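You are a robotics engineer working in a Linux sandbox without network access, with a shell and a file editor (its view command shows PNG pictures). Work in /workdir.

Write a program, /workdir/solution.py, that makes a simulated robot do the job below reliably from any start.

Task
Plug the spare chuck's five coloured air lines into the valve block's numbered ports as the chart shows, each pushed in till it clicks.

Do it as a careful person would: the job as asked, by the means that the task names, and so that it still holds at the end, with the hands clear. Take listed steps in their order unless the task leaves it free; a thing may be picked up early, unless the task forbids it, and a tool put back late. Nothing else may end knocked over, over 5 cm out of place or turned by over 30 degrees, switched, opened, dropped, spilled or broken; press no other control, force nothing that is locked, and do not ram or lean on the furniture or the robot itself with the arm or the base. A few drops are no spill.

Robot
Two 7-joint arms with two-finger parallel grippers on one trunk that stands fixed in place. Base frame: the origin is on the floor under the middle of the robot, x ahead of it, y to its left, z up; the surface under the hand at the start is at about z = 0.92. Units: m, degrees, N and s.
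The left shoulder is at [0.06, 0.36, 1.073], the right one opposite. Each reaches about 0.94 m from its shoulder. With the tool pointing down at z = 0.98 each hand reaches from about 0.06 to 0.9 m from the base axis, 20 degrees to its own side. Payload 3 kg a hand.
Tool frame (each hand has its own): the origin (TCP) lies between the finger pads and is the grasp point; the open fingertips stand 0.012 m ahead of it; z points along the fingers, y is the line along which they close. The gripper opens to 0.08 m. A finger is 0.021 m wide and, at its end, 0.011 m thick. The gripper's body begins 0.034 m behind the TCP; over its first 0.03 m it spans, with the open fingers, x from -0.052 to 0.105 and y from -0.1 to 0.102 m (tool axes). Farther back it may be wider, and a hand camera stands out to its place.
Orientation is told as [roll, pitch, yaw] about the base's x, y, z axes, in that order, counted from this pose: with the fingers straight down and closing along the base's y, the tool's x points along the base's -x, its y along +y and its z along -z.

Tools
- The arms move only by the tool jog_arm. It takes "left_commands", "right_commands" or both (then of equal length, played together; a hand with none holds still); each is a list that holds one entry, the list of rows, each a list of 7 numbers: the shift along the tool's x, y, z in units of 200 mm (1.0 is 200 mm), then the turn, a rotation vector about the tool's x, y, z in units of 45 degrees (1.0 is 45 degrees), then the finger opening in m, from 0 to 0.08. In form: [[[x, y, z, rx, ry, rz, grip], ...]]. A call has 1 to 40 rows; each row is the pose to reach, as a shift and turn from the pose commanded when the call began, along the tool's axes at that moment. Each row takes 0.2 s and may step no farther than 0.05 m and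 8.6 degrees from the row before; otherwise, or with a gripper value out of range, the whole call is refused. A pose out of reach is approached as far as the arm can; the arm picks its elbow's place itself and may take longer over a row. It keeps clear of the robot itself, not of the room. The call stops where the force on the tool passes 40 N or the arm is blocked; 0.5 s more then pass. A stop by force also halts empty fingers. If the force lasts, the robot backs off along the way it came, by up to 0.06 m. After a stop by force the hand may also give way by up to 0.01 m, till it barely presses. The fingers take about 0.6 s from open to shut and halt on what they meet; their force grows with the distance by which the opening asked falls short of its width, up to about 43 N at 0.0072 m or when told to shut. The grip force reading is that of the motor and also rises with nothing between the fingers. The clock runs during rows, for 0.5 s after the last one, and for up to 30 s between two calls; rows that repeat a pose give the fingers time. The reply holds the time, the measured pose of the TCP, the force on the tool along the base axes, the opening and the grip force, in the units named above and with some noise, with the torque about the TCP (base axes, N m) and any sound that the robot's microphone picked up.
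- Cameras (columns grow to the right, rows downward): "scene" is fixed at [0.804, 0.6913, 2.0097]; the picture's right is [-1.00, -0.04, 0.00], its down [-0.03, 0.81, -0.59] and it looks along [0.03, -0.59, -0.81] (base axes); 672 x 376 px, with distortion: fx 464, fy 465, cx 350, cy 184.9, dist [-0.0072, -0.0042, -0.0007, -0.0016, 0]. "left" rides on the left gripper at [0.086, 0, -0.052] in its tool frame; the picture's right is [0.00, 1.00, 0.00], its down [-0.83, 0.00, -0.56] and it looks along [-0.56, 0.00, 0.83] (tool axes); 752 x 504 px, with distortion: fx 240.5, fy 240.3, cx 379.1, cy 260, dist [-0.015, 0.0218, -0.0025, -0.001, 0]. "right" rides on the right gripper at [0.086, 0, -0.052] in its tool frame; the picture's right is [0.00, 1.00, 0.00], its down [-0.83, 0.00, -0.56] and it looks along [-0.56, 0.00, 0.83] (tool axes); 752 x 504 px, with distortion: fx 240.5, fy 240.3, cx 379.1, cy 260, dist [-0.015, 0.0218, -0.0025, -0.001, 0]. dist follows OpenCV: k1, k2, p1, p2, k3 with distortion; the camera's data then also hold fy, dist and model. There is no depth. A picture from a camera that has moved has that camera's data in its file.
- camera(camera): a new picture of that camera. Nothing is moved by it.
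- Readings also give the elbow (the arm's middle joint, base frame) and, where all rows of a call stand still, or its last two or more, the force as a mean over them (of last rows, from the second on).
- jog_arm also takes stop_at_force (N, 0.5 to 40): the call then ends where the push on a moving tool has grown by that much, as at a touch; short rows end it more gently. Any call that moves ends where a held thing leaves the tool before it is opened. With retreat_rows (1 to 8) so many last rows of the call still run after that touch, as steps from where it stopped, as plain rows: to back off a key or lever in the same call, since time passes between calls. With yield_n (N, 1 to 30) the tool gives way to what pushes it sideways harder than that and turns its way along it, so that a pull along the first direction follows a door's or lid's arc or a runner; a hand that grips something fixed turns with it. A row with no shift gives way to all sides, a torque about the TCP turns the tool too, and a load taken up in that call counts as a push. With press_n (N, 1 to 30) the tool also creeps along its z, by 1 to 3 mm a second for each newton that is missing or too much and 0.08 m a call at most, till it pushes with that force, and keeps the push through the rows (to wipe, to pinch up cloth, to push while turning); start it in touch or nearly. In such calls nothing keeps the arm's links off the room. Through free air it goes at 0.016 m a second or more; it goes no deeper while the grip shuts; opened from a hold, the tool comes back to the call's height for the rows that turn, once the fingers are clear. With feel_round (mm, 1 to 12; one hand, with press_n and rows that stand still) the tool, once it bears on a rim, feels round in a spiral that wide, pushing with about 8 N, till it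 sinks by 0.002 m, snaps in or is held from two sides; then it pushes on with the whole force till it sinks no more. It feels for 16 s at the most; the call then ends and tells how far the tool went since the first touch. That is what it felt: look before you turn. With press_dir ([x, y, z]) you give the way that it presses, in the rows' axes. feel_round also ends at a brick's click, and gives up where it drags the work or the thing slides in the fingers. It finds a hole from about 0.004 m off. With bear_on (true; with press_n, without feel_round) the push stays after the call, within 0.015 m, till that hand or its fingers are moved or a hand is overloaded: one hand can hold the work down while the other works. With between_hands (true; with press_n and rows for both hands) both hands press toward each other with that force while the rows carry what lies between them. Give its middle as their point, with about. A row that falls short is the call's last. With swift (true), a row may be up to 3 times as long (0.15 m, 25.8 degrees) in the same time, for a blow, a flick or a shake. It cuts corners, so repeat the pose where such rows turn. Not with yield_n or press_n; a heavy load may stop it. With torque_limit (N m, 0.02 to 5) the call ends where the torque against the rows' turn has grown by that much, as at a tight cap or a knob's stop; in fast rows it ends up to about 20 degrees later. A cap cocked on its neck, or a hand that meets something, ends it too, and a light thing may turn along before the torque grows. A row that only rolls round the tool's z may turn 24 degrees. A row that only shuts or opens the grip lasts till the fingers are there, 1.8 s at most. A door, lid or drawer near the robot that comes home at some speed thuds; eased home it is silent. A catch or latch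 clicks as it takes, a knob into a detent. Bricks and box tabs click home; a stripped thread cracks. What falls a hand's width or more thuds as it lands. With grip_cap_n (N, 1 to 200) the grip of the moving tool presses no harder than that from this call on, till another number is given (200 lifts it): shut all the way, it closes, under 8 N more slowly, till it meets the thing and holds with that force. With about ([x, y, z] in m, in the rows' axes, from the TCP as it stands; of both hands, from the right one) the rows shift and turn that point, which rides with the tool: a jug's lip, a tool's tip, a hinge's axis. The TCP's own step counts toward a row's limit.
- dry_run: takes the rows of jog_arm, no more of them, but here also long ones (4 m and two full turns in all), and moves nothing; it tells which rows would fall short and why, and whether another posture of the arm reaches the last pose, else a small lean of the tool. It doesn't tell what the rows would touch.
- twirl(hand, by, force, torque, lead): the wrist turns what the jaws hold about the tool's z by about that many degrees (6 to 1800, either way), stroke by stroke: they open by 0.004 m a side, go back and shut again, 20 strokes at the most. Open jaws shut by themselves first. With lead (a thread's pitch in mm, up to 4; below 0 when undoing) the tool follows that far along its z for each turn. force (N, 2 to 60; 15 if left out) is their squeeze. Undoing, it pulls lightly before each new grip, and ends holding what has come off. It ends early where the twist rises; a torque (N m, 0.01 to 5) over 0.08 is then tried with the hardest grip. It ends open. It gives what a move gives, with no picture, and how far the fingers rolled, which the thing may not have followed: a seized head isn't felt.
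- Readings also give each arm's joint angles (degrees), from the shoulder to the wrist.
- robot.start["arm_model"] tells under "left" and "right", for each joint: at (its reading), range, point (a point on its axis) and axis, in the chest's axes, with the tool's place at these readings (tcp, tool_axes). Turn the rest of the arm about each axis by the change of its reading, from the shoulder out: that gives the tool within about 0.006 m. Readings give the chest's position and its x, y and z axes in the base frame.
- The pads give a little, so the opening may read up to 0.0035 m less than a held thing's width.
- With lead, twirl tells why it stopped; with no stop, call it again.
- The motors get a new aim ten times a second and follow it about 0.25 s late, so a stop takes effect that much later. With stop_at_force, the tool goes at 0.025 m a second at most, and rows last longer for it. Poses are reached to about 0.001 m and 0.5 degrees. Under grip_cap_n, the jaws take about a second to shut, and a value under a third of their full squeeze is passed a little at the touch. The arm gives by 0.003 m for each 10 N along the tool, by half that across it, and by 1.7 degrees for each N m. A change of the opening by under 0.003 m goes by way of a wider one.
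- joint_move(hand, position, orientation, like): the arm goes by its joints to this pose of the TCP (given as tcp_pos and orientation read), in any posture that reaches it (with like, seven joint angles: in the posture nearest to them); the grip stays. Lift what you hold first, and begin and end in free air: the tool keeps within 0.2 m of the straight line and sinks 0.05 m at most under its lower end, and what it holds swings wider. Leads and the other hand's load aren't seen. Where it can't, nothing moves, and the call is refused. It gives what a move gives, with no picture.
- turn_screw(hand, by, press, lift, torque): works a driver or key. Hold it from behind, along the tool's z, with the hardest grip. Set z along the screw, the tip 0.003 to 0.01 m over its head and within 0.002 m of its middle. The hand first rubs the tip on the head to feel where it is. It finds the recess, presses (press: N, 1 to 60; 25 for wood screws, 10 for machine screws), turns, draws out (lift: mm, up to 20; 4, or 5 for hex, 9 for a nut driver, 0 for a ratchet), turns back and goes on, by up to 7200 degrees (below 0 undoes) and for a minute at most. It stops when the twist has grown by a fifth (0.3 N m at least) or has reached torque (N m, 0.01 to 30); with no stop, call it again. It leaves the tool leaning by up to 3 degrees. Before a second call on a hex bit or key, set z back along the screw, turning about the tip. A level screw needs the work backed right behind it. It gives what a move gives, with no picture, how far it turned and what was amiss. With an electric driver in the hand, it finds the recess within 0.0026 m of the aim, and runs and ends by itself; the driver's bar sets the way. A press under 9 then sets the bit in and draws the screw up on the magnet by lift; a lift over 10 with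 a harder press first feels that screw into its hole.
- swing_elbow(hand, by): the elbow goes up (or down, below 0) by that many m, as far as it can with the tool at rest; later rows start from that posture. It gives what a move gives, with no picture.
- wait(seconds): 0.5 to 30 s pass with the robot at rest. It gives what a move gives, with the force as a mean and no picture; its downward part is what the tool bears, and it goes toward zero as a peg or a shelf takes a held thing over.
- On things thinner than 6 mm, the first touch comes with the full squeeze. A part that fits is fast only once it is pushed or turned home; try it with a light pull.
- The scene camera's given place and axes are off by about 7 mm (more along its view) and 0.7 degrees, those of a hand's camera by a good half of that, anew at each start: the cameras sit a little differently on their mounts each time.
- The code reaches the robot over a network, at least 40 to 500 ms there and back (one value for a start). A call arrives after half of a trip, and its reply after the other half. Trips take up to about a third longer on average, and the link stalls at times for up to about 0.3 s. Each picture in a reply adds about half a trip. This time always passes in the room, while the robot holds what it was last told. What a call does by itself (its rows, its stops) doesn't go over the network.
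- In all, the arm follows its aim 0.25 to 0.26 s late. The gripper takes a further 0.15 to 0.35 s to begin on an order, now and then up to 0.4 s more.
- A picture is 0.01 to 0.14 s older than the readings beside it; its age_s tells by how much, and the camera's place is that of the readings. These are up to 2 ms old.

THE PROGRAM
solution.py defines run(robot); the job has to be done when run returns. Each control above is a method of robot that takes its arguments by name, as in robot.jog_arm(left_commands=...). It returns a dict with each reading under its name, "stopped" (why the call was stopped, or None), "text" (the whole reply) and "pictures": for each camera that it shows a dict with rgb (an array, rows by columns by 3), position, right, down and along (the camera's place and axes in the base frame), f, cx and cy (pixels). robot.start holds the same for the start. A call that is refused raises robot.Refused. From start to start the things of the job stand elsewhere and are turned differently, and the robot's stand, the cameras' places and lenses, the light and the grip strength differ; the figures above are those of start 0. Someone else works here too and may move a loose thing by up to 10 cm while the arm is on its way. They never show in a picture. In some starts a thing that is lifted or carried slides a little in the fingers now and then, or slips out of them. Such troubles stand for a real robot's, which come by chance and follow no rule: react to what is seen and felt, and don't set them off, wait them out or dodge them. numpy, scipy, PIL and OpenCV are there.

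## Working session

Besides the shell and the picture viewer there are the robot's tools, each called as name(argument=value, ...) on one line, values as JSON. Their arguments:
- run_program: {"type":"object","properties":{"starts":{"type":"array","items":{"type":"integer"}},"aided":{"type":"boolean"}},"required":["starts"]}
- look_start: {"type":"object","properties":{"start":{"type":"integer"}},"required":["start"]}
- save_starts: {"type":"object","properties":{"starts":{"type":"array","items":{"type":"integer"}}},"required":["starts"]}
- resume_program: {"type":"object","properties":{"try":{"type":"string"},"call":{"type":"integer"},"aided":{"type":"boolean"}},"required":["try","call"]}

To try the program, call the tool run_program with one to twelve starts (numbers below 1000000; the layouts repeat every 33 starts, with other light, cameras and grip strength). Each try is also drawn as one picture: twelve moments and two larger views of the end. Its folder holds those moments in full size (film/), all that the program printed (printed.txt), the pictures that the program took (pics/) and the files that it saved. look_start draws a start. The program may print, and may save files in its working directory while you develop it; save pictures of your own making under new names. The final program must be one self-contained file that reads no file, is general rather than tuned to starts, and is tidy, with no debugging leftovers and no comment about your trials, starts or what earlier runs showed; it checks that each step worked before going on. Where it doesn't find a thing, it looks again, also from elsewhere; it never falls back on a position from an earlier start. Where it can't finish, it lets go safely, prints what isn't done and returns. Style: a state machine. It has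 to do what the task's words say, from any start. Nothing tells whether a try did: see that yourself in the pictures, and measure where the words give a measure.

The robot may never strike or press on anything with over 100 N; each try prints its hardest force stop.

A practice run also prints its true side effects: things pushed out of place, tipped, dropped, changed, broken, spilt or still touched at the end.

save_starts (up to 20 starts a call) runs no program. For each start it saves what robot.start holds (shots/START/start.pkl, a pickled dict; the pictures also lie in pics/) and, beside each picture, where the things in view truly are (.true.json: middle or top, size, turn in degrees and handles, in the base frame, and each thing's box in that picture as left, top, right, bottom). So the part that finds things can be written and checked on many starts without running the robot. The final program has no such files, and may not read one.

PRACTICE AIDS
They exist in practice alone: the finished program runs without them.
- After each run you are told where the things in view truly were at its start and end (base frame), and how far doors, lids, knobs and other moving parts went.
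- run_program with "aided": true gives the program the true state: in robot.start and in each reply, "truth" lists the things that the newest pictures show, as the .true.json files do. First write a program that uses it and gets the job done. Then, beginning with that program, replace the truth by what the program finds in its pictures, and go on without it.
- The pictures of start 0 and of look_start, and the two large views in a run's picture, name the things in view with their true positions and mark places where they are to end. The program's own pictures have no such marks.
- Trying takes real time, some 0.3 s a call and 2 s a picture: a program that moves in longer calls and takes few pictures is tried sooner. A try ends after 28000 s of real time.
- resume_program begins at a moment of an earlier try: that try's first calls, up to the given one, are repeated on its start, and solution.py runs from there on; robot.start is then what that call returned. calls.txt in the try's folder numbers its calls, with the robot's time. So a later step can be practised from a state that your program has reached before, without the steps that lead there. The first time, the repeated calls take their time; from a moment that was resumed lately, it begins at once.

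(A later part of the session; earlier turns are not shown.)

View /workdir/runs/023_start2022/film.png

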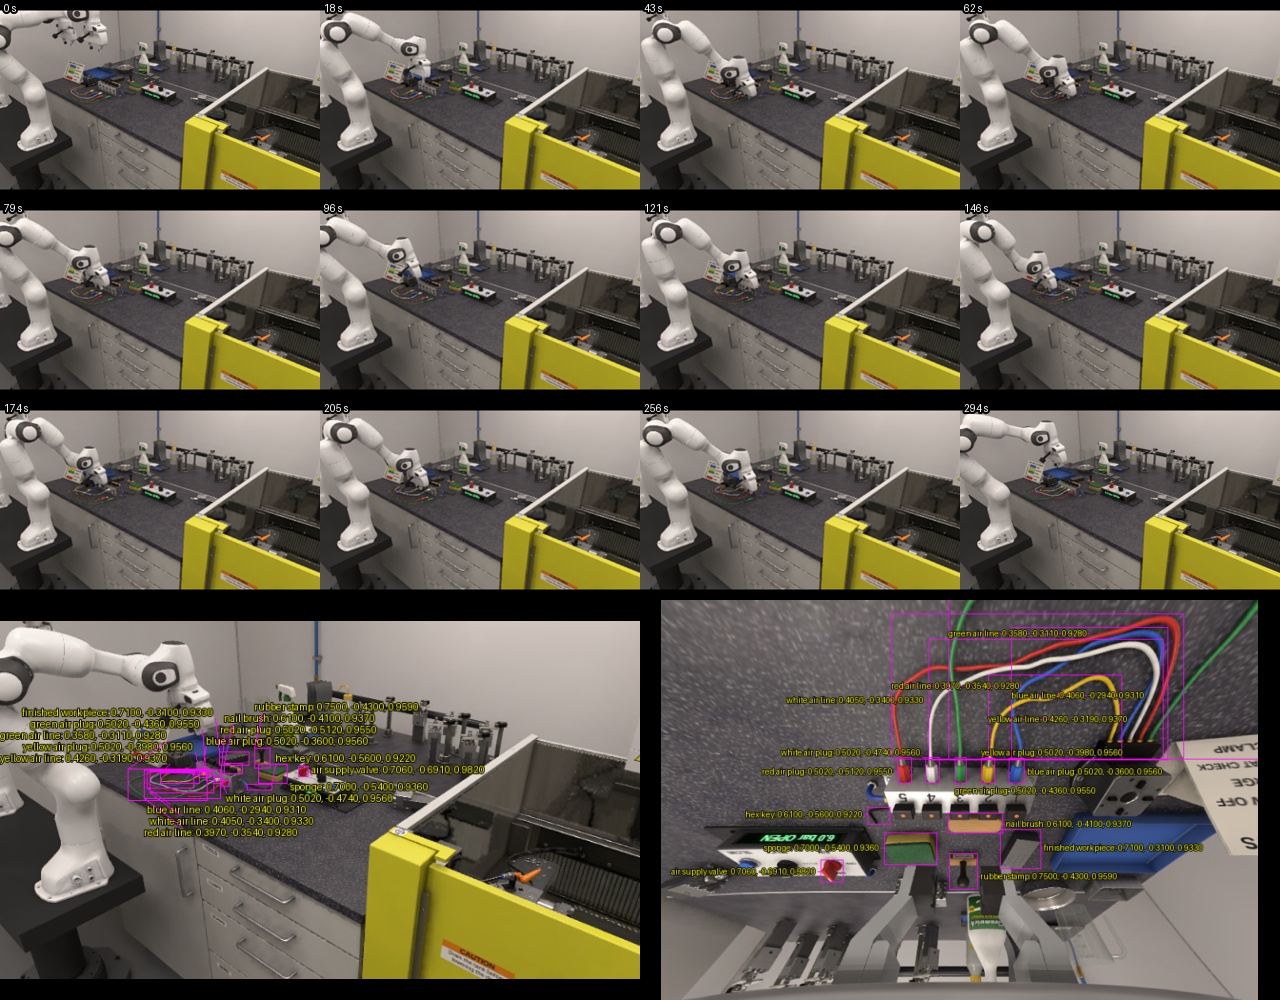

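run_program(starts=[3004,3006,3008,3011,3013,3016,3019,3022,3025,3028,3032], aided=false)

```text
start 3004: the program ran to its end; ended at 221 s after 156 calls; force stops 0; side effects: none; picture: runs/024_start3004/film.png
truly, at the start (base frame, m): yellow air line middle [0.556, 0.077, 0.923]; yellow air plug middle [0.646, 0.071, 0.927], turned -43.0 degrees; blue air line middle [0.545, 0.053, 0.923]; blue air plug middle [0.65, 0.019, 0.927], turned -49.0 degrees; white air line middle [0.55, 0.041, 0.923]; white air plug middle [0.691, 0.006, 0.927], turned -49.0 degrees; red air line middle [0.552, 0.025, 0.923]; red air plug middle [0.719, -0.019, 0.927], turned -51.0 degrees; green air line middle [0.559, 0.008, 0.923]; green air plug middle [0.759, -0.042, 0.927], turned -44.0 degrees; port chart middle [0.414, 0.262, 0.987], turned -7.0 degrees; finished parts tray middle [0.629, 0.417, 0.935], turned -45.0 degrees
truly, at the end (base frame, m): yellow air line middle [0.597, 0.077, 0.934]; yellow air plug middle [0.707, 0.074, 0.956], turned -45.0 degrees; blue air line middle [0.57, 0.077, 0.935]; blue air plug middle [0.68, 0.101, 0.956], turned -45.0 degrees; white air line middle [0.593, 0.051, 0.931]; white air plug middle [0.761, 0.02, 0.956], turned -45.0 degrees; red air line middle [0.602, 0.028, 0.929]; red air plug middle [0.788, -0.007, 0.956], turned -45.0 degrees; green air line middle [0.541, 0.039, 0.929]; green air plug middle [0.734, 0.047, 0.956], turned -45.0 degrees; nail brush middle [0.792, 0.142, 0.937], turned -45.0 degrees; hex key middle [0.898, 0.036, 0.922], turned -35.0 degrees; sponge middle [0.947, 0.114, 0.936]; finished workpiece middle [0.792, 0.283, 0.933], turned 35.0 degrees; rubber stamp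 middle [0.905, 0.227, 0.959], turned -45.0 degrees; port chart middle [0.414, 0.262, 0.987], turned -7.0 degrees
truly, parts that move: air supply valve turns from 0 (shut) to 90 (open) degrees: 90 at the start, 90 to 90 on the way, 90 at the end; chuck valve turns from 0 (shut) to 90 (open) degrees: 0 at the start, 0 to 0 on the way, 0 at the end
Done: blue in port 1, yellow in port 2, green in port 3, white in port 4, red in port 5

start 3006: the program ran to its end; ended at 383 s after 200 calls; force stops 0; side effects: none; picture: runs/024_start3006/film.png
truly, at the start (base frame, m): yellow air line middle [0.334, -0.222, 0.927]; yellow air plug middle [0.377, -0.278, 0.927], turned -97.0 degrees; blue air line middle [0.34, -0.248, 0.923]; blue air plug middle [0.421, -0.337, 0.927], turned -90.0 degrees; white air line middle [0.317, -0.262, 0.923]; white air plug middle [0.387, -0.38, 0.927], turned -88.0 degrees; red air line middle [0.311, -0.273, 0.923]; red air plug middle [0.405, -0.42, 0.927], turned -95.0 degrees; green air line middle [0.296, -0.296, 0.923]; green air plug middle [0.384, -0.486, 0.927], turned -90.0 degrees; port chart middle [0.461, 0.02, 0.987], turned -92.0 degrees; finished parts tray middle [0.64, -0.05, 0.935], turned -90.0 degrees; finished workpiece middle [0.66, -0.26, 0.933], turned -10.0 degrees; hex key middle [0.56, -0.51, 0.922], turned -80.0 degrees; air supply valve middle [0.656, -0.641, 0.982], turned to 90.0 degrees (shut 0.0, open 90.0); nail brush middle [0.56, -0.36, 0.937], turned -90.0 degrees
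truly, at the end (base frame, m): yellow air line middle [0.378, -0.274, 0.94]; yellow air plug middle [0.452, -0.348, 0.956], turned -90.0 degrees; blue air line middle [0.357, -0.25, 0.932]; blue air plug middle [0.452, -0.31, 0.956], turned -90.0 degrees; white air line middle [0.353, -0.284, 0.931]; white air plug middle [0.452, -0.424, 0.956], turned -90.0 degrees; red air line middle [0.344, -0.306, 0.931]; red air plug middle [0.452, -0.462, 0.956], turned -90.0 degrees; green air line middle [0.31, -0.251, 0.929]; green air plug middle [0.452, -0.386, 0.956], turned -90.0 degrees; nail brush middle [0.56, -0.36, 0.937], turned -90.0 degrees; hex key middle [0.56, -0.51, 0.922], turned -80.0 degrees; sponge middle [0.65, -0.49, 0.936]; finished workpiece middle [0.66, -0.26, 0.933], turned -10.0 degrees; rubber stamp middle [0.7, -0.38, 0.959], turned -90.0 degrees; air supply valve middle [0.656, -0.641, 0.982], turned to 90.0 degrees (shut 0.0, open 90.0)
truly, parts that move: air supply valve turns from 0 (shut) to 90 (open) degrees: 90 at the start, 90 to 90 on the way, 90 at the end; chuck valve turns from 0 (shut) to 90 (open) degrees: 0 at the start, 0 to 0 on the way, 0 at the end
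Done: blue in port 1, yellow in port 2, green in port 3, white in port 4, red in port 5

start 3008: the program ran to its end; ended at 228 s after 157 calls; force stops 0; side effects: none; picture: runs/024_start3008/film.png
truly, at the start (base frame, m): yellow air line middle [0.529, 0.04, 0.923]; yellow air plug middle [0.62, 0.038, 0.927], turned -38.0 degrees; blue air line middle [0.52, 0.02, 0.923]; blue air plug middle [0.634, -0.002, 0.927], turned -42.0 degrees; white air line middle [0.524, 0.007, 0.923]; white air plug middle [0.67, -0.024, 0.927], turned -45.0 degrees; red air line middle [0.529, -0.007, 0.923]; red air plug middle [0.704, -0.041, 0.927], turned -41.0 degrees; green air line middle [0.53, -0.041, 0.923]; green air plug middle [0.719, -0.116, 0.927], turned -38.0 degrees; finished workpiece middle [0.757, 0.247, 0.933], turned 35.0 degrees; port chart middle [0.435, 0.321, 0.987], turned -44.0 degrees; finished parts tray middle [0.594, 0.382, 0.935], turned -45.0 degrees; nail brush middle [0.757, 0.106, 0.937], turned -45.0 degrees; rubber stamp middle [0.87, 0.191, 0.959], turned -45.0 degrees; steel parts dish middle [0.813, 0.46, 0.941], turned -45.0 degrees
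truly, at the end (base frame, m): yellow air line middle [0.561, 0.041, 0.937]; yellow air plug middle [0.672, 0.038, 0.956], turned -45.0 degrees; blue air line middle [0.535, 0.042, 0.932]; blue air plug middle [0.645, 0.065, 0.956], turned -45.0 degrees; white air line middle [0.556, 0.015, 0.931]; white air plug middle [0.725, -0.016, 0.956], turned -45.0 degrees; red air line middle [0.561, -0.005, 0.93]; red air plug middle [0.752, -0.042, 0.956], turned -45.0 degrees; green air line middle [0.504, 0.005, 0.929]; green air plug middle [0.699, 0.011, 0.956], turned -45.0 degrees; nail brush middle [0.757, 0.106, 0.937], turned -45.0 degrees; hex key middle [0.863, 0.0, 0.922], turned -35.0 degrees; sponge middle [0.912, 0.078, 0.936]; finished workpiece middle [0.757, 0.247, 0.933], turned 35.0 degrees; rubber stamp middle [0.87, 0.191, 0.959], turned -45.0 degrees; port chart middle [0.435, 0.321, 0.987], turned -44.0 degrees
truly, parts that move: air supply valve turns from 0 (shut) to 90 (open) degrees: 90 at the start, 90 to 90 on the way, 90 at the end
Done: blue in port 1, yellow in port 2, green in port 3, white in port 4, red in port 5

start 3011: the program ran to its end; ended at 343 s after 232 calls; force stops 0; side effects: none; picture: runs/024_start3011/film.png
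truly, at the start (base frame, m): yellow air line middle [0.544, 0.143, 0.925]; yellow air plug middle [0.621, 0.124, 0.927], turned -48.0 degrees; blue air line middle [0.553, 0.124, 0.923]; blue air plug middle [0.666, 0.099, 0.927], turned -41.0 degrees; white air line middle [0.552, 0.111, 0.923]; white air plug middle [0.691, 0.072, 0.927], turned -48.0 degrees; red air line middle [0.558, 0.097, 0.923]; red air plug middle [0.732, 0.056, 0.927], turned -47.0 degrees; green air line middle [0.555, 0.074, 0.923]; green air plug middle [0.743, 0.012, 0.927], turned -42.0 degrees; port chart middle [0.403, 0.347, 0.987], turned -52.0 degrees; finished parts tray middle [0.629, 0.488, 0.935], turned -45.0 degrees
truly, at the end (base frame, m): yellow air line middle [0.6, 0.147, 0.939]; yellow air plug middle [0.707, 0.145, 0.956], turned -45.0 degrees; blue air line middle [0.571, 0.147, 0.932]; blue air plug middle [0.68, 0.171, 0.956], turned -45.0 degrees; white air line middle [0.592, 0.12, 0.931]; white air plug middle [0.761, 0.091, 0.956], turned -45.0 degrees; red air line middle [0.598, 0.099, 0.929]; red air plug middle [0.788, 0.064, 0.956], turned -45.0 degrees; green air line middle [0.542, 0.112, 0.929]; green air plug middle [0.734, 0.118, 0.956], turned -45.0 degrees; nail brush middle [0.792, 0.212, 0.937], turned -45.0 degrees; hex key middle [0.898, 0.106, 0.922], turned -35.0 degrees; sponge middle [0.947, 0.184, 0.936]; port chart middle [0.403, 0.347, 0.987], turned -52.0 degrees; finished workpiece middle [0.792, 0.354, 0.933], turned 35.0 degrees; rubber stamp middle [0.905, 0.297, 0.959], turned -45.0 degrees
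truly, parts that move: air supply valve turns from 0 (shut) to 90 (open) degrees: 90 at the start, 90 to 90 on the way, 90 at the end; chuck valve turns from 0 (shut) to 90 (open) degrees: 0 at the start, 0 to 0 on the way, 0 at the end
Done: blue in port 1, yellow in port 2, green in port 3, white in port 4, red in port 5

start 3013: the program ran to its end; ended at 342 s after 200 calls; force stops 0; side effects: none; picture: runs/024_start3013/film.png
truly, at the start (base frame, m): yellow air line middle [0.396, -0.234, 0.923]; yellow air plug middle [0.455, -0.299, 0.927], turned -89.0 degrees; blue air line middle [0.381, -0.241, 0.923]; blue air plug middle [0.45, -0.334, 0.927], turned -96.0 degrees; white air line middle [0.366, -0.254, 0.923]; white air plug middle [0.441, -0.37, 0.927], turned -93.0 degrees; red air line middle [0.359, -0.274, 0.923]; red air plug middle [0.45, -0.415, 0.927], turned -86.0 degrees; green air line middle [0.342, -0.292, 0.923]; green air plug middle [0.426, -0.484, 0.927], turned -93.0 degrees; port chart middle [0.517, 0.005, 0.987], turned -88.0 degrees; nail brush middle [0.61, -0.36, 0.937], turned -90.0 degrees; hex key middle [0.61, -0.51, 0.922], turned -80.0 degrees; finished parts tray middle [0.69, -0.05, 0.935], turned -90.0 degrees; sponge middle [0.7, -0.49, 0.936]; air supply valve middle [0.706, -0.641, 0.982], turned to 90.0 degrees (shut 0.0, open 90.0)
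truly, at the end (base frame, m): yellow air line middle [0.426, -0.268, 0.937]; yellow air plug middle [0.502, -0.348, 0.956], turned -90.0 degrees; blue air line middle [0.408, -0.25, 0.932]; blue air plug middle [0.502, -0.31, 0.956], turned -90.0 degrees; white air line middle [0.403, -0.284, 0.931]; white air plug middle [0.502, -0.424, 0.956], turned -90.0 degrees; red air line middle [0.393, -0.303, 0.929]; red air plug middle [0.502, -0.462, 0.956], turned -91.0 degrees; green air line middle [0.361, -0.252, 0.929]; green air plug middle [0.502, -0.386, 0.956], turned -90.0 degrees; nail brush middle [0.61, -0.36, 0.937], turned -90.0 degrees; hex key middle [0.61, -0.51, 0.922], turned -80.0 degrees; sponge middle [0.7, -0.49, 0.936]; finished workpiece middle [0.71, -0.26, 0.933], turned -10.0 degrees; rubber stamp middle [0.75, -0.38, 0.959], turned -90.0 degrees; air supply valve middle [0.706, -0.641, 0.982], turned to 90.0 degrees (shut 0.0, open 90.0)
truly, parts that move: air supply valve turns from 0 (shut) to 90 (open) degrees: 90 at the start, 90 to 90 on the way, 90 at the end; chuck valve turns from 0 (shut) to 90 (open) degrees: 0 at the start, 0 to 0 on the way, 0 at the end
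Done: blue in port 1, yellow in port 2, green in port 3, white in port 4, red in port 5

start 3016: the program ran to its end; ended at 299 s after 185 calls; force stops 0; side effects: none; picture: runs/024_start3016/film.png
truly, at the start (base frame, m): yellow air line middle [0.388, -0.278, 0.923]; yellow air plug middle [0.435, -0.332, 0.927], turned -86.0 degrees; blue air line middle [0.375, -0.295, 0.923]; blue air plug middle [0.431, -0.389, 0.927], turned -92.0 degrees; white air line middle [0.372, -0.309, 0.923]; white air plug middle [0.458, -0.43, 0.927], turned -94.0 degrees; red air line middle [0.353, -0.323, 0.923]; red air plug middle [0.432, -0.468, 0.927], turned -93.0 degrees; green air line middle [0.345, -0.345, 0.923]; green air plug middle [0.437, -0.531, 0.927], turned -89.0 degrees; port chart middle [0.503, -0.034, 0.987], turned -90.0 degrees; nail brush middle [0.61, -0.41, 0.937], turned -90.0 degrees; hex key middle [0.61, -0.56, 0.922], turned -80.0 degrees; finished parts tray middle [0.69, -0.1, 0.935], turned -90.0 degrees; sponge middle [0.7, -0.54, 0.936]
truly, at the end (base frame, m): yellow air line middle [0.427, -0.321, 0.939]; yellow air plug middle [0.502, -0.398, 0.956], turned -90.0 degrees; blue air line middle [0.406, -0.293, 0.934]; blue air plug middle [0.502, -0.36, 0.956], turned -90.0 degrees; white air line middle [0.405, -0.339, 0.931]; white air plug middle [0.502, -0.474, 0.956], turned -90.0 degrees; red air line middle [0.396, -0.355, 0.93]; red air plug middle [0.502, -0.512, 0.956], turned -90.0 degrees; green air line middle [0.359, -0.305, 0.929]; green air plug middle [0.502, -0.436, 0.956], turned -90.0 degrees; nail brush middle [0.61, -0.41, 0.937], turned -90.0 degrees; hex key middle [0.61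, -0.56, 0.922], turned -80.0 degrees; sponge middle [0.7, -0.54, 0.936]; finished workpiece middle [0.71, -0.31, 0.933], turned -10.0 degrees; rubber stamp middle [0.75, -0.43, 0.959], turned -90.0 degrees; air supply valve middle [0.706, -0.691, 0.982], turned to 90.0 degrees (shut 0.0, open 90.0)
truly, parts that move: air supply valve turns from 0 (shut) to 90 (open) degrees: 90 at the start, 90 to 90 on the way, 90 at the end; chuck valve turns from 0 (shut) to 90 (open) degrees: 0 at the start, 0 to 0 on the way, 0 at the end
Done: blue in port 1, yellow in port 2, green in port 3, white in port 4, red in port 5

start 3019: the program ran to its end; ended at 265 s after 171 calls; force stops 0; side effects: none; picture: runs/024_start3019/film.png
truly, at the start (base frame, m): yellow air line middle [0.517, -0.027, 0.923]; yellow air plug middle [0.601, -0.028, 0.927], turned -39.0 degrees; blue air line middle [0.517, -0.05, 0.923]; blue air plug middle [0.63, -0.078, 0.927], turned -46.0 degrees; white air line middle [0.53, -0.065, 0.923]; white air plug middle [0.676, -0.086, 0.927], turned -39.0 degrees; red air line middle [0.523, -0.08, 0.923]; red air plug middle [0.69, -0.121, 0.927], turned -48.0 degrees; green air line middle [0.538, -0.1, 0.923]; green air plug middle [0.754, -0.159, 0.927], turned -46.0 degrees; port chart middle [0.386, 0.191, 0.987], turned -48.0 degrees; finished parts tray middle [0.594, 0.311, 0.935], turned -45.0 degrees; nail brush middle [0.757, 0.036, 0.937], turned -45.0 degrees; finished workpiece middle [0.757, 0.177, 0.933], turned 35.0 degrees; rubber stamp middle [0.87, 0.121, 0.959], turned -45.0 degrees
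truly, at the end (base frame, m): yellow air line middle [0.561, -0.03, 0.938]; yellow air plug middle [0.672, -0.032, 0.956], turned -45.0 degrees; blue air line middle [0.534, -0.028, 0.931]; blue air plug middle [0.645, -0.005, 0.956], turned -45.0 degrees; white air line middle [0.555, -0.055, 0.931]; white air plug middle [0.726, -0.086, 0.956], turned -45.0 degrees; red air line middle [0.568, -0.077, 0.932]; red air plug middle [0.752, -0.113, 0.956], turned -45.0 degrees; green air line middle [0.502, -0.069, 0.929]; green air plug middle [0.699, -0.059, 0.956], turned -45.0 degrees; nail brush middle [0.757, 0.036, 0.937], turned -45.0 degrees; hex key middle [0.863, -0.07, 0.922], turned -35.0 degrees; sponge middle [0.912, 0.007, 0.936]; finished workpiece middle [0.757, 0.177, 0.933], turned 35.0 degrees; rubber stamp middle [0.87, 0.121, 0.959], turned -45.0 degrees; air supply valve middle [1.023, -0.095, 0.982], turned to 90.0 degrees (shut 0.0, open 90.0)
truly, parts that move: air supply valve turns from 0 (shut) to 90 (open) degrees: 90 at the start, 90 to 90 on the way, 90 at the end; chuck valve turns from 0 (shut) to 90 (open) degrees: 0 at the start, 0 to 0 on the way, 0 at the end
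Done: blue in port 1, yellow in port 2, green in port 3, white in port 4, red in port 5

start 3022: the program ran to its end; ended at 301 s after 185 calls; force stops 0; side effects: none; picture: runs/024_start3022/film.png
truly, at the start (base frame, m): yellow air line middle [0.512, -0.032, 0.923]; yellow air plug middle [0.596, -0.048, 0.927], turned -48.0 degrees; blue air line middle [0.511, -0.046, 0.923]; blue air plug middle [0.626, -0.071, 0.927], turned -52.0 degrees; white air line middle [0.517, -0.065, 0.923]; white air plug middle [0.655, -0.095, 0.927], turned -43.0 degrees; red air line middle [0.519, -0.087, 0.923]; red air plug middle [0.671, -0.132, 0.927], turned -48.0 degrees; green air line middle [0.537, -0.105, 0.923]; green air plug middle [0.752, -0.161, 0.927], turned -47.0 degrees; finished parts tray middle [0.594, 0.311, 0.935], turned -45.0 degrees; finished workpiece middle [0.757, 0.177, 0.933], turned 35.0 degrees; port chart middle [0.327, 0.123, 0.987], turned -33.0 degrees; nail brush middle [0.757, 0.036, 0.937], turned -45.0 degrees; rubber stamp middle [0.87, 0.121, 0.959], turned -45.0 degrees
truly, at the end (base frame, m): yellow air line middle [0.563, -0.03, 0.937]; yellow air plug middle [0.672, -0.032, 0.956], turned -45.0 degrees; blue air line middle [0.536, -0.029, 0.931]; blue air plug middle [0.645, -0.005, 0.956], turned -45.0 degrees; white air line middle [0.557, -0.057, 0.931]; white air plug middle [0.726, -0.086, 0.956], turned -45.0 degrees; red air line middle [0.57, -0.078, 0.93]; red air plug middle [0.752, -0.113, 0.956], turned -45.0 degrees; green air line middle [0.506, -0.074, 0.929]; green air plug middle [0.699, -0.059, 0.956], turned -45.0 degrees; nail brush middle [0.757, 0.036, 0.937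], turned -45.0 degrees; hex key middle [0.863, -0.07, 0.922], turned -35.0 degrees; sponge middle [0.912, 0.007, 0.936]; finished workpiece middle [0.757, 0.177, 0.933], turned 35.0 degrees; rubber stamp middle [0.87, 0.121, 0.959], turned -45.0 degrees; air supply valve middle [1.023, -0.095, 0.982], turned to 90.0 degrees (shut 0.0, open 90.0)
truly, parts that move: air supply valve turns from 0 (shut) to 90 (open) degrees: 90 at the start, 90 to 90 on the way, 90 at the end; chuck valve turns from 0 (shut) to 90 (open) degrees: 0 at the start, 0 to 0 on the way, 0 at the end
Done: blue in port 1, yellow in port 2, green in port 3, white in port 4, red in port 5

start 3025: the program ran to its end; ended at 244 s after 170 calls; force stops 0; side effects: none; picture: runs/024_start3025/film.png
truly, at the start (base frame, m): yellow air line middle [0.537, -0.06, 0.926]; yellow air plug middle [0.608, -0.061, 0.927], turned -45.0 degrees; blue air line middle [0.558, -0.078, 0.923]; blue air plug middle [0.682, -0.09, 0.927], turned -50.0 degrees; white air line middle [0.55, -0.102, 0.923]; white air plug middle [0.69, -0.144, 0.927], turned -49.0 degrees; red air line middle [0.554, -0.117, 0.923]; red air plug middle [0.723, -0.163, 0.927], turned -47.0 degrees; green air line middle [0.561, -0.13, 0.923]; green air plug middle [0.765, -0.172, 0.927], turned -50.0 degrees; port chart middle [0.456, 0.19, 0.987], turned -50.0 degrees; finished parts tray middle [0.629, 0.276, 0.935], turned -45.0 degrees; finished workpiece middle [0.792, 0.142, 0.933], turned 35.0 degrees; nail brush middle [0.792, 0.0, 0.937], turned -45.0 degrees; cut-out slug middle [0.71, 0.441, 0.929], turned -50.0 degrees; scrap tin middle [0.707, 0.467, 0.937], turned -45.0 degrees
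truly, at the end (base frame, m): yellow air line middle [0.602, -0.067, 0.94]; yellow air plug middle [0.707, -0.068, 0.956], turned -45.0 degrees; blue air line middle [0.569, -0.066, 0.934]; blue air plug middle [0.68, -0.041, 0.956], turned -45.0 degrees; white air line middle [0.594, -0.091, 0.931]; white air plug middle [0.761, -0.121, 0.956], turned -45.0 degrees; red air line middle [0.599, -0.112, 0.93]; red air plug middle [0.788, -0.148, 0.956], turned -45.0 degrees; green air line middle [0.546, -0.106, 0.929]; green air plug middle [0.734, -0.095, 0.956], turned -45.0 degrees; nail brush middle [0.792, 0.0, 0.937], turned -45.0 degrees; hex key middle [0.898, -0.106, 0.922], turned -35.0 degrees; sponge middle [0.948, -0.028, 0.936]; finished workpiece middle [0.792, 0.142, 0.933], turned 35.0 degrees; rubber stamp middle [0.905, 0.085, 0.959], turned -45.0 degrees; air supply valve middle [1.058, -0.13, 0.982], turned to 90.0 degrees (shut 0.0, open 90.0)
truly, parts that move: air supply valve turns from 0 (shut) to 90 (open) degrees: 90 at the start, 90 to 90 on the way, 90 at the end; chuck valve turns from 0 (shut) to 90 (open) degrees: 0 at the start, 0 to 0 on the way, 0 at the end
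Done: blue in port 1, yellow in port 2, green in port 3, white in port 4, red in port 5

start 3028: the program ran to its end; ended at 259 s after 186 calls; force stops 0; side effects: none; picture: runs/024_start3028/film.png
truly, at the start (base frame, m): yellow air line middle [0.517, 0.192, 0.923]; yellow air plug middle [0.602, 0.203, 0.927], turned -38.0 degrees; blue air line middle [0.517, 0.17, 0.923]; blue air plug middle [0.634, 0.157, 0.927], turned -48.0 degrees; white air line middle [0.519, 0.146, 0.923]; white air plug middle [0.652, 0.115, 0.927], turned -40.0 degrees; red air line middle [0.526, 0.131, 0.923]; red air plug middle [0.697, 0.092, 0.927], turned -39.0 degrees; green air line middle [0.528, 0.11, 0.923]; green air plug middle [0.732, 0.034, 0.927], turned -50.0 degrees; port chart middle [0.408, 0.409, 0.987], turned -46.0 degrees; finished parts tray middle [0.594, 0.523, 0.935], turned -45.0 degrees; finished workpiece middle [0.757, 0.389, 0.933], turned 35.0 degrees; cut-out slug middle [0.675, 0.688, 0.929], turned -50.0 degrees; cut-out slug middle [0.643, 0.721, 0.928], turned -70.0 degrees; scrap tin middle [0.672, 0.714, 0.937], turned -45.0 degrees
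truly, at the end (base frame, m): yellow air line middle [0.561, 0.182, 0.938]; yellow air plug middle [0.672, 0.18, 0.956], turned -45.0 degrees; blue air line middle [0.536, 0.183, 0.932]; blue air plug middle [0.645, 0.206, 0.956], turned -45.0 degrees; white air line middle [0.557, 0.155, 0.931]; white air plug middle [0.725, 0.126, 0.956], turned -45.0 degrees; red air line middle [0.561, 0.136, 0.929]; red air plug middle [0.752, 0.099, 0.956], turned -45.0 degrees; green air line middle [0.503, 0.148, 0.929]; green air plug middle [0.699, 0.153, 0.956], turned -45.0 degrees; nail brush middle [0.757, 0.247, 0.937], turned -45.0 degrees; hex key middle [0.863, 0.141, 0.922], turned -35.0 degrees; sponge middle [0.912, 0.219, 0.936]; port chart middle [0.408, 0.409, 0.987], turned -46.0 degrees; finished workpiece middle [0.757, 0.389, 0.933], turned 35.0 degrees; rubber stamp middle [0.87, 0.332, 0.959], turned -45.0 degrees
truly, parts that move: air supply valve turns from 0 (shut) to 90 (open) degrees: 90 at the start, 90 to 90 on the way, 90 at the end
Done: blue in port 1, yellow in port 2, green in port 3, white in port 4, red in port 5

start 3032: the program ran to its end; ended at 284 s after 185 calls; force stops 0; side effects: none; picture: runs/024_start3032/film.png
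truly, at the start (base frame, m): yellow air line middle [0.514, 0.039, 0.923]; yellow air plug middle [0.597, 0.025, 0.927], turned -44.0 degrees; blue air line middle [0.513, 0.026, 0.923]; blue air plug middle [0.628, 0.005, 0.927], turned -51.0 degrees; white air line middle [0.522, 0.012, 0.923]; white air plug middle [0.67, -0.009, 0.927], turned -49.0 degrees; red air line middle [0.524, -0.006, 0.923]; red air plug middle [0.699, -0.041, 0.927], turned -51.0 degrees; green air line middle [0.531, -0.026, 0.923]; green air plug middle [0.736, -0.081, 0.927], turned -42.0 degrees; port chart middle [0.428, 0.303, 0.987], turned -52.0 degrees; finished parts tray middle [0.594, 0.382, 0.935], turned -45.0 degrees; finished workpiece middle [0.757, 0.248, 0.933], turned 35.0 degrees; nail brush middle [0.757, 0.106, 0.937], turned -45.0 degrees; cut-out slug middle [0.675, 0.547, 0.929], turned -50.0 degrees; steel parts dish middle [0.813, 0.46, 0.941], turned -45.0 degrees
truly, at the end (base frame, m): yellow air line middle [0.562, 0.041, 0.937]; yellow air plug middle [0.672, 0.038, 0.956], turned -45.0 degrees; blue air line middle [0.535, 0.042, 0.932]; blue air plug middle [0.645, 0.065, 0.956], turned -45.0 degrees; white air line middle [0.556, 0.015, 0.931]; white air plug middle [0.725, -0.015, 0.956], turned -45.0 degrees; red air line middle [0.566, -0.008, 0.93]; red air plug middle [0.752, -0.042, 0.956], turned -45.0 degrees; green air line middle [0.503, 0.006, 0.929]; green air plug middle [0.699, 0.012, 0.956], turned -45.0 degrees; nail brush middle [0.757, 0.106, 0.937], turned -45.0 degrees; hex key middle [0.863, 0.0, 0.922], turned -35.0 degrees; sponge middle [0.912, 0.078, 0.936]; finished workpiece middle [0.757, 0.248, 0.933], turned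 35.0 degrees; rubber stamp middle [0.87, 0.191, 0.959], turned -45.0 degrees; port chart middle [0.428, 0.303, 0.987], turned -52.0 degrees
truly, parts that move: air supply valve turns from 0 (shut) to 90 (open) degrees: 90 at the start, 90 to 90 on the way, 90 at the end; chuck valve turns from 0 (shut) to 90 (open) degrees: 0 at the start, 0 to 0 on the way, 0 at the end
Done: blue in port 1, yellow in port 2, green in port 3, white in port 4, red in port 5
```

```bash
cd /workdir && ls runs/024_start3011/pics | head -30 | tr '\n' ' '; python - <<'EOF'
import glob,cv2,numpy as np
tiles=[]
for d in sorted(glob.glob('runs/023_*')+glob.glob('runs/024_*')):
    f=[p for p in sorted(glob.glob(d+'/pics/*left*.png')+glob.glob(d+'/pics/*left*.jpg')) if '/000_' not in p][-1]
    im=cv2.imread(f)
    hsv=cv2.cvtColor(im,cv2.COLOR_BGR2HSV)
    m=((hsv[...,0]>50)&(hsv[...,0]<85)&(hsv[...,1]>110)&(hsv[...,2]>50)).astype(np.uint8)
    m=cv2.morphologyEx(m,cv2.MORPH_OPEN,np.ones((7,7),np.uint8))
    n,l,st,c=cv2.connectedComponentsWithStats(m)
    k=1+st[1:,4].argmax()
    t=cv2.getRectSubPix(im,(240,200),(float(c[k][0]+10),float(c[k][1])))
    t=cv2.rotate(t,cv2.ROTATE_180)
    cv2.putText(t,d[-4:],(4,16),0,0.55,(0,255,255),2)
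    tiles.append(t)
tiles+= [np.zeros_like(tiles[0])]*(24-len(tiles))
cv2.imwrite('dev/charts_final.png',np.vstack([np.hstack(tiles[i:i+6]) for i in range(0,24,6)]))
EOF
cmp solution.py dev/main.py && echo same; for d in runs/023_* runs/024_*; do echo -n "$(basename $d):$(ls $d/pics/*right*.png | wc -l) "; done
```

```text
000_left.json 000_left.png 000_right.json 000_right.png 000_scene.json 000_scene.png 005_right.json 005_right.png 007_right.json 007_right.png 009_right.json 009_right.png 012_right.json 012_right.png 014_right.json 014_right.png 016_right.json 016_right.png 018_right.json 018_right.png 022_left.json 022_left.png 026_right.json 026_right.png 028_right.json 028_right.png 031_right.json 031_right.png 045_right.json 045_right.png same
023_start2013:36 023_start2015:42 023_start2017:36 023_start2020:39 023_start2022:42 023_start2025:39 023_start2027:36 023_start2031:36 023_start2034:39 023_start2037:42 023_start2040:39 023_start2044:36 024_start3004:33 024_start3006:42 024_start3008:33 024_start3011:48 024_start3013:42 024_start3016:39 024_start3019:36 024_start3022:39 024_start3025:36 024_start3028:39 024_start3032:39 
```

View /workdir/dev/charts_final.png

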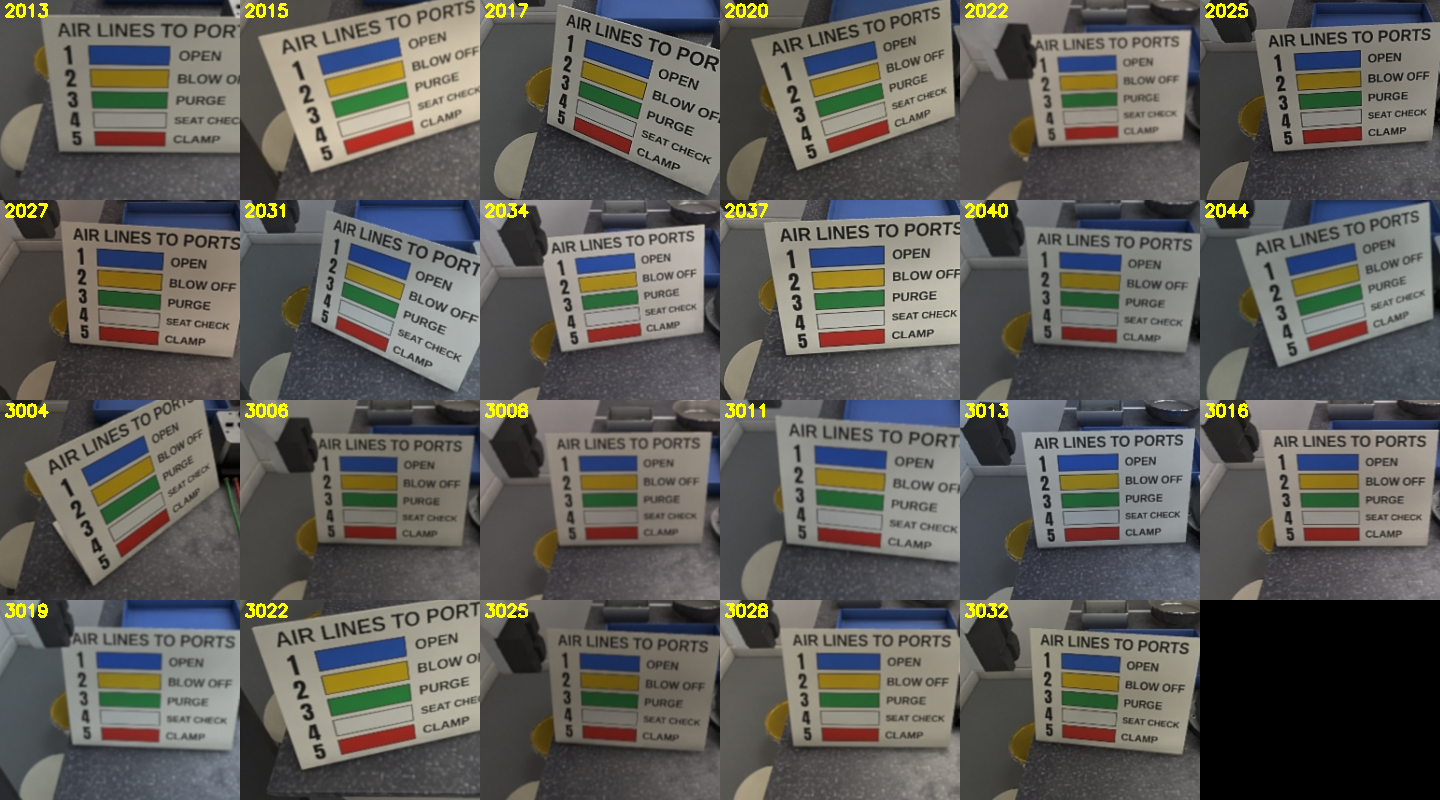

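```bash
cd /workdir && python - <<'EOF'
import glob,cv2,numpy as np,json,os
d='runs/024_start3011'
fs=[p for p in sorted(glob.glob(d+'/pics/*right*.png')) if int(os.path.basename(p)[:3])>=26]
n=[int(os.path.basename(p)[:3]) for p in fs]
print(n)
first=[p for i,p in enumerate(fs[:-1]) if n[i+1]-n[i]==2]
tiles=[]
for p in first:
    t=cv2.rotate(cv2.imread(p),cv2.ROTATE_180)[190:504,130:620].copy()
    t=cv2.resize(t,(480,308))
    cv2.putText(t,os.path.basename(p)[:3],(4,18),0,0.6,(0,255,255),2); tiles.append(t)
while len(tiles)%3: tiles.append(np.zeros_like(tiles[0]))
cv2.imwrite('dev/s3011.png',np.vstack([np.hstack(tiles[i:i+3]) for i in range(0,len(tiles),3)]))
EOF
```

```text
[26, 28, 31, 45, 47, 50, 63, 66, 68, 82, 85, 87, 101, 103, 106, 117, 129, 131, 134, 147, 149, 152, 161, 173, 176, 178, 191, 193, 196, 205, 217, 219, 221, 230, 241, 244, 246, 255, 266, 269]
```

View /workdir/dev/s3011.png

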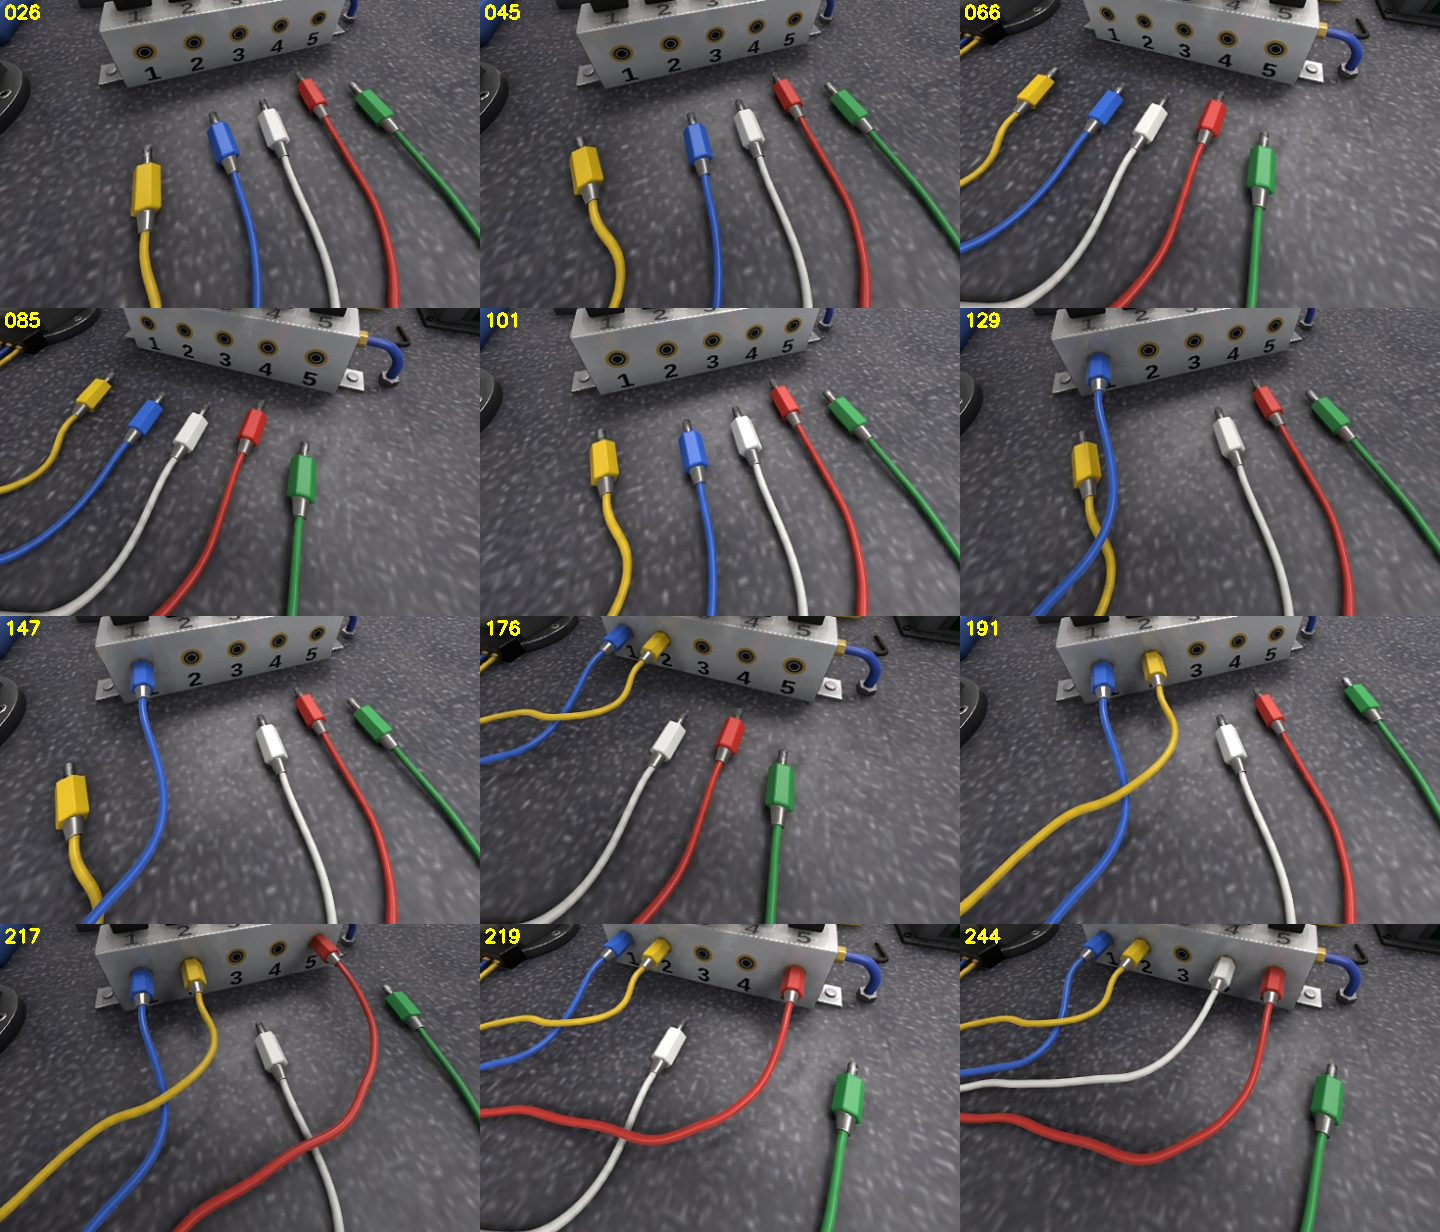

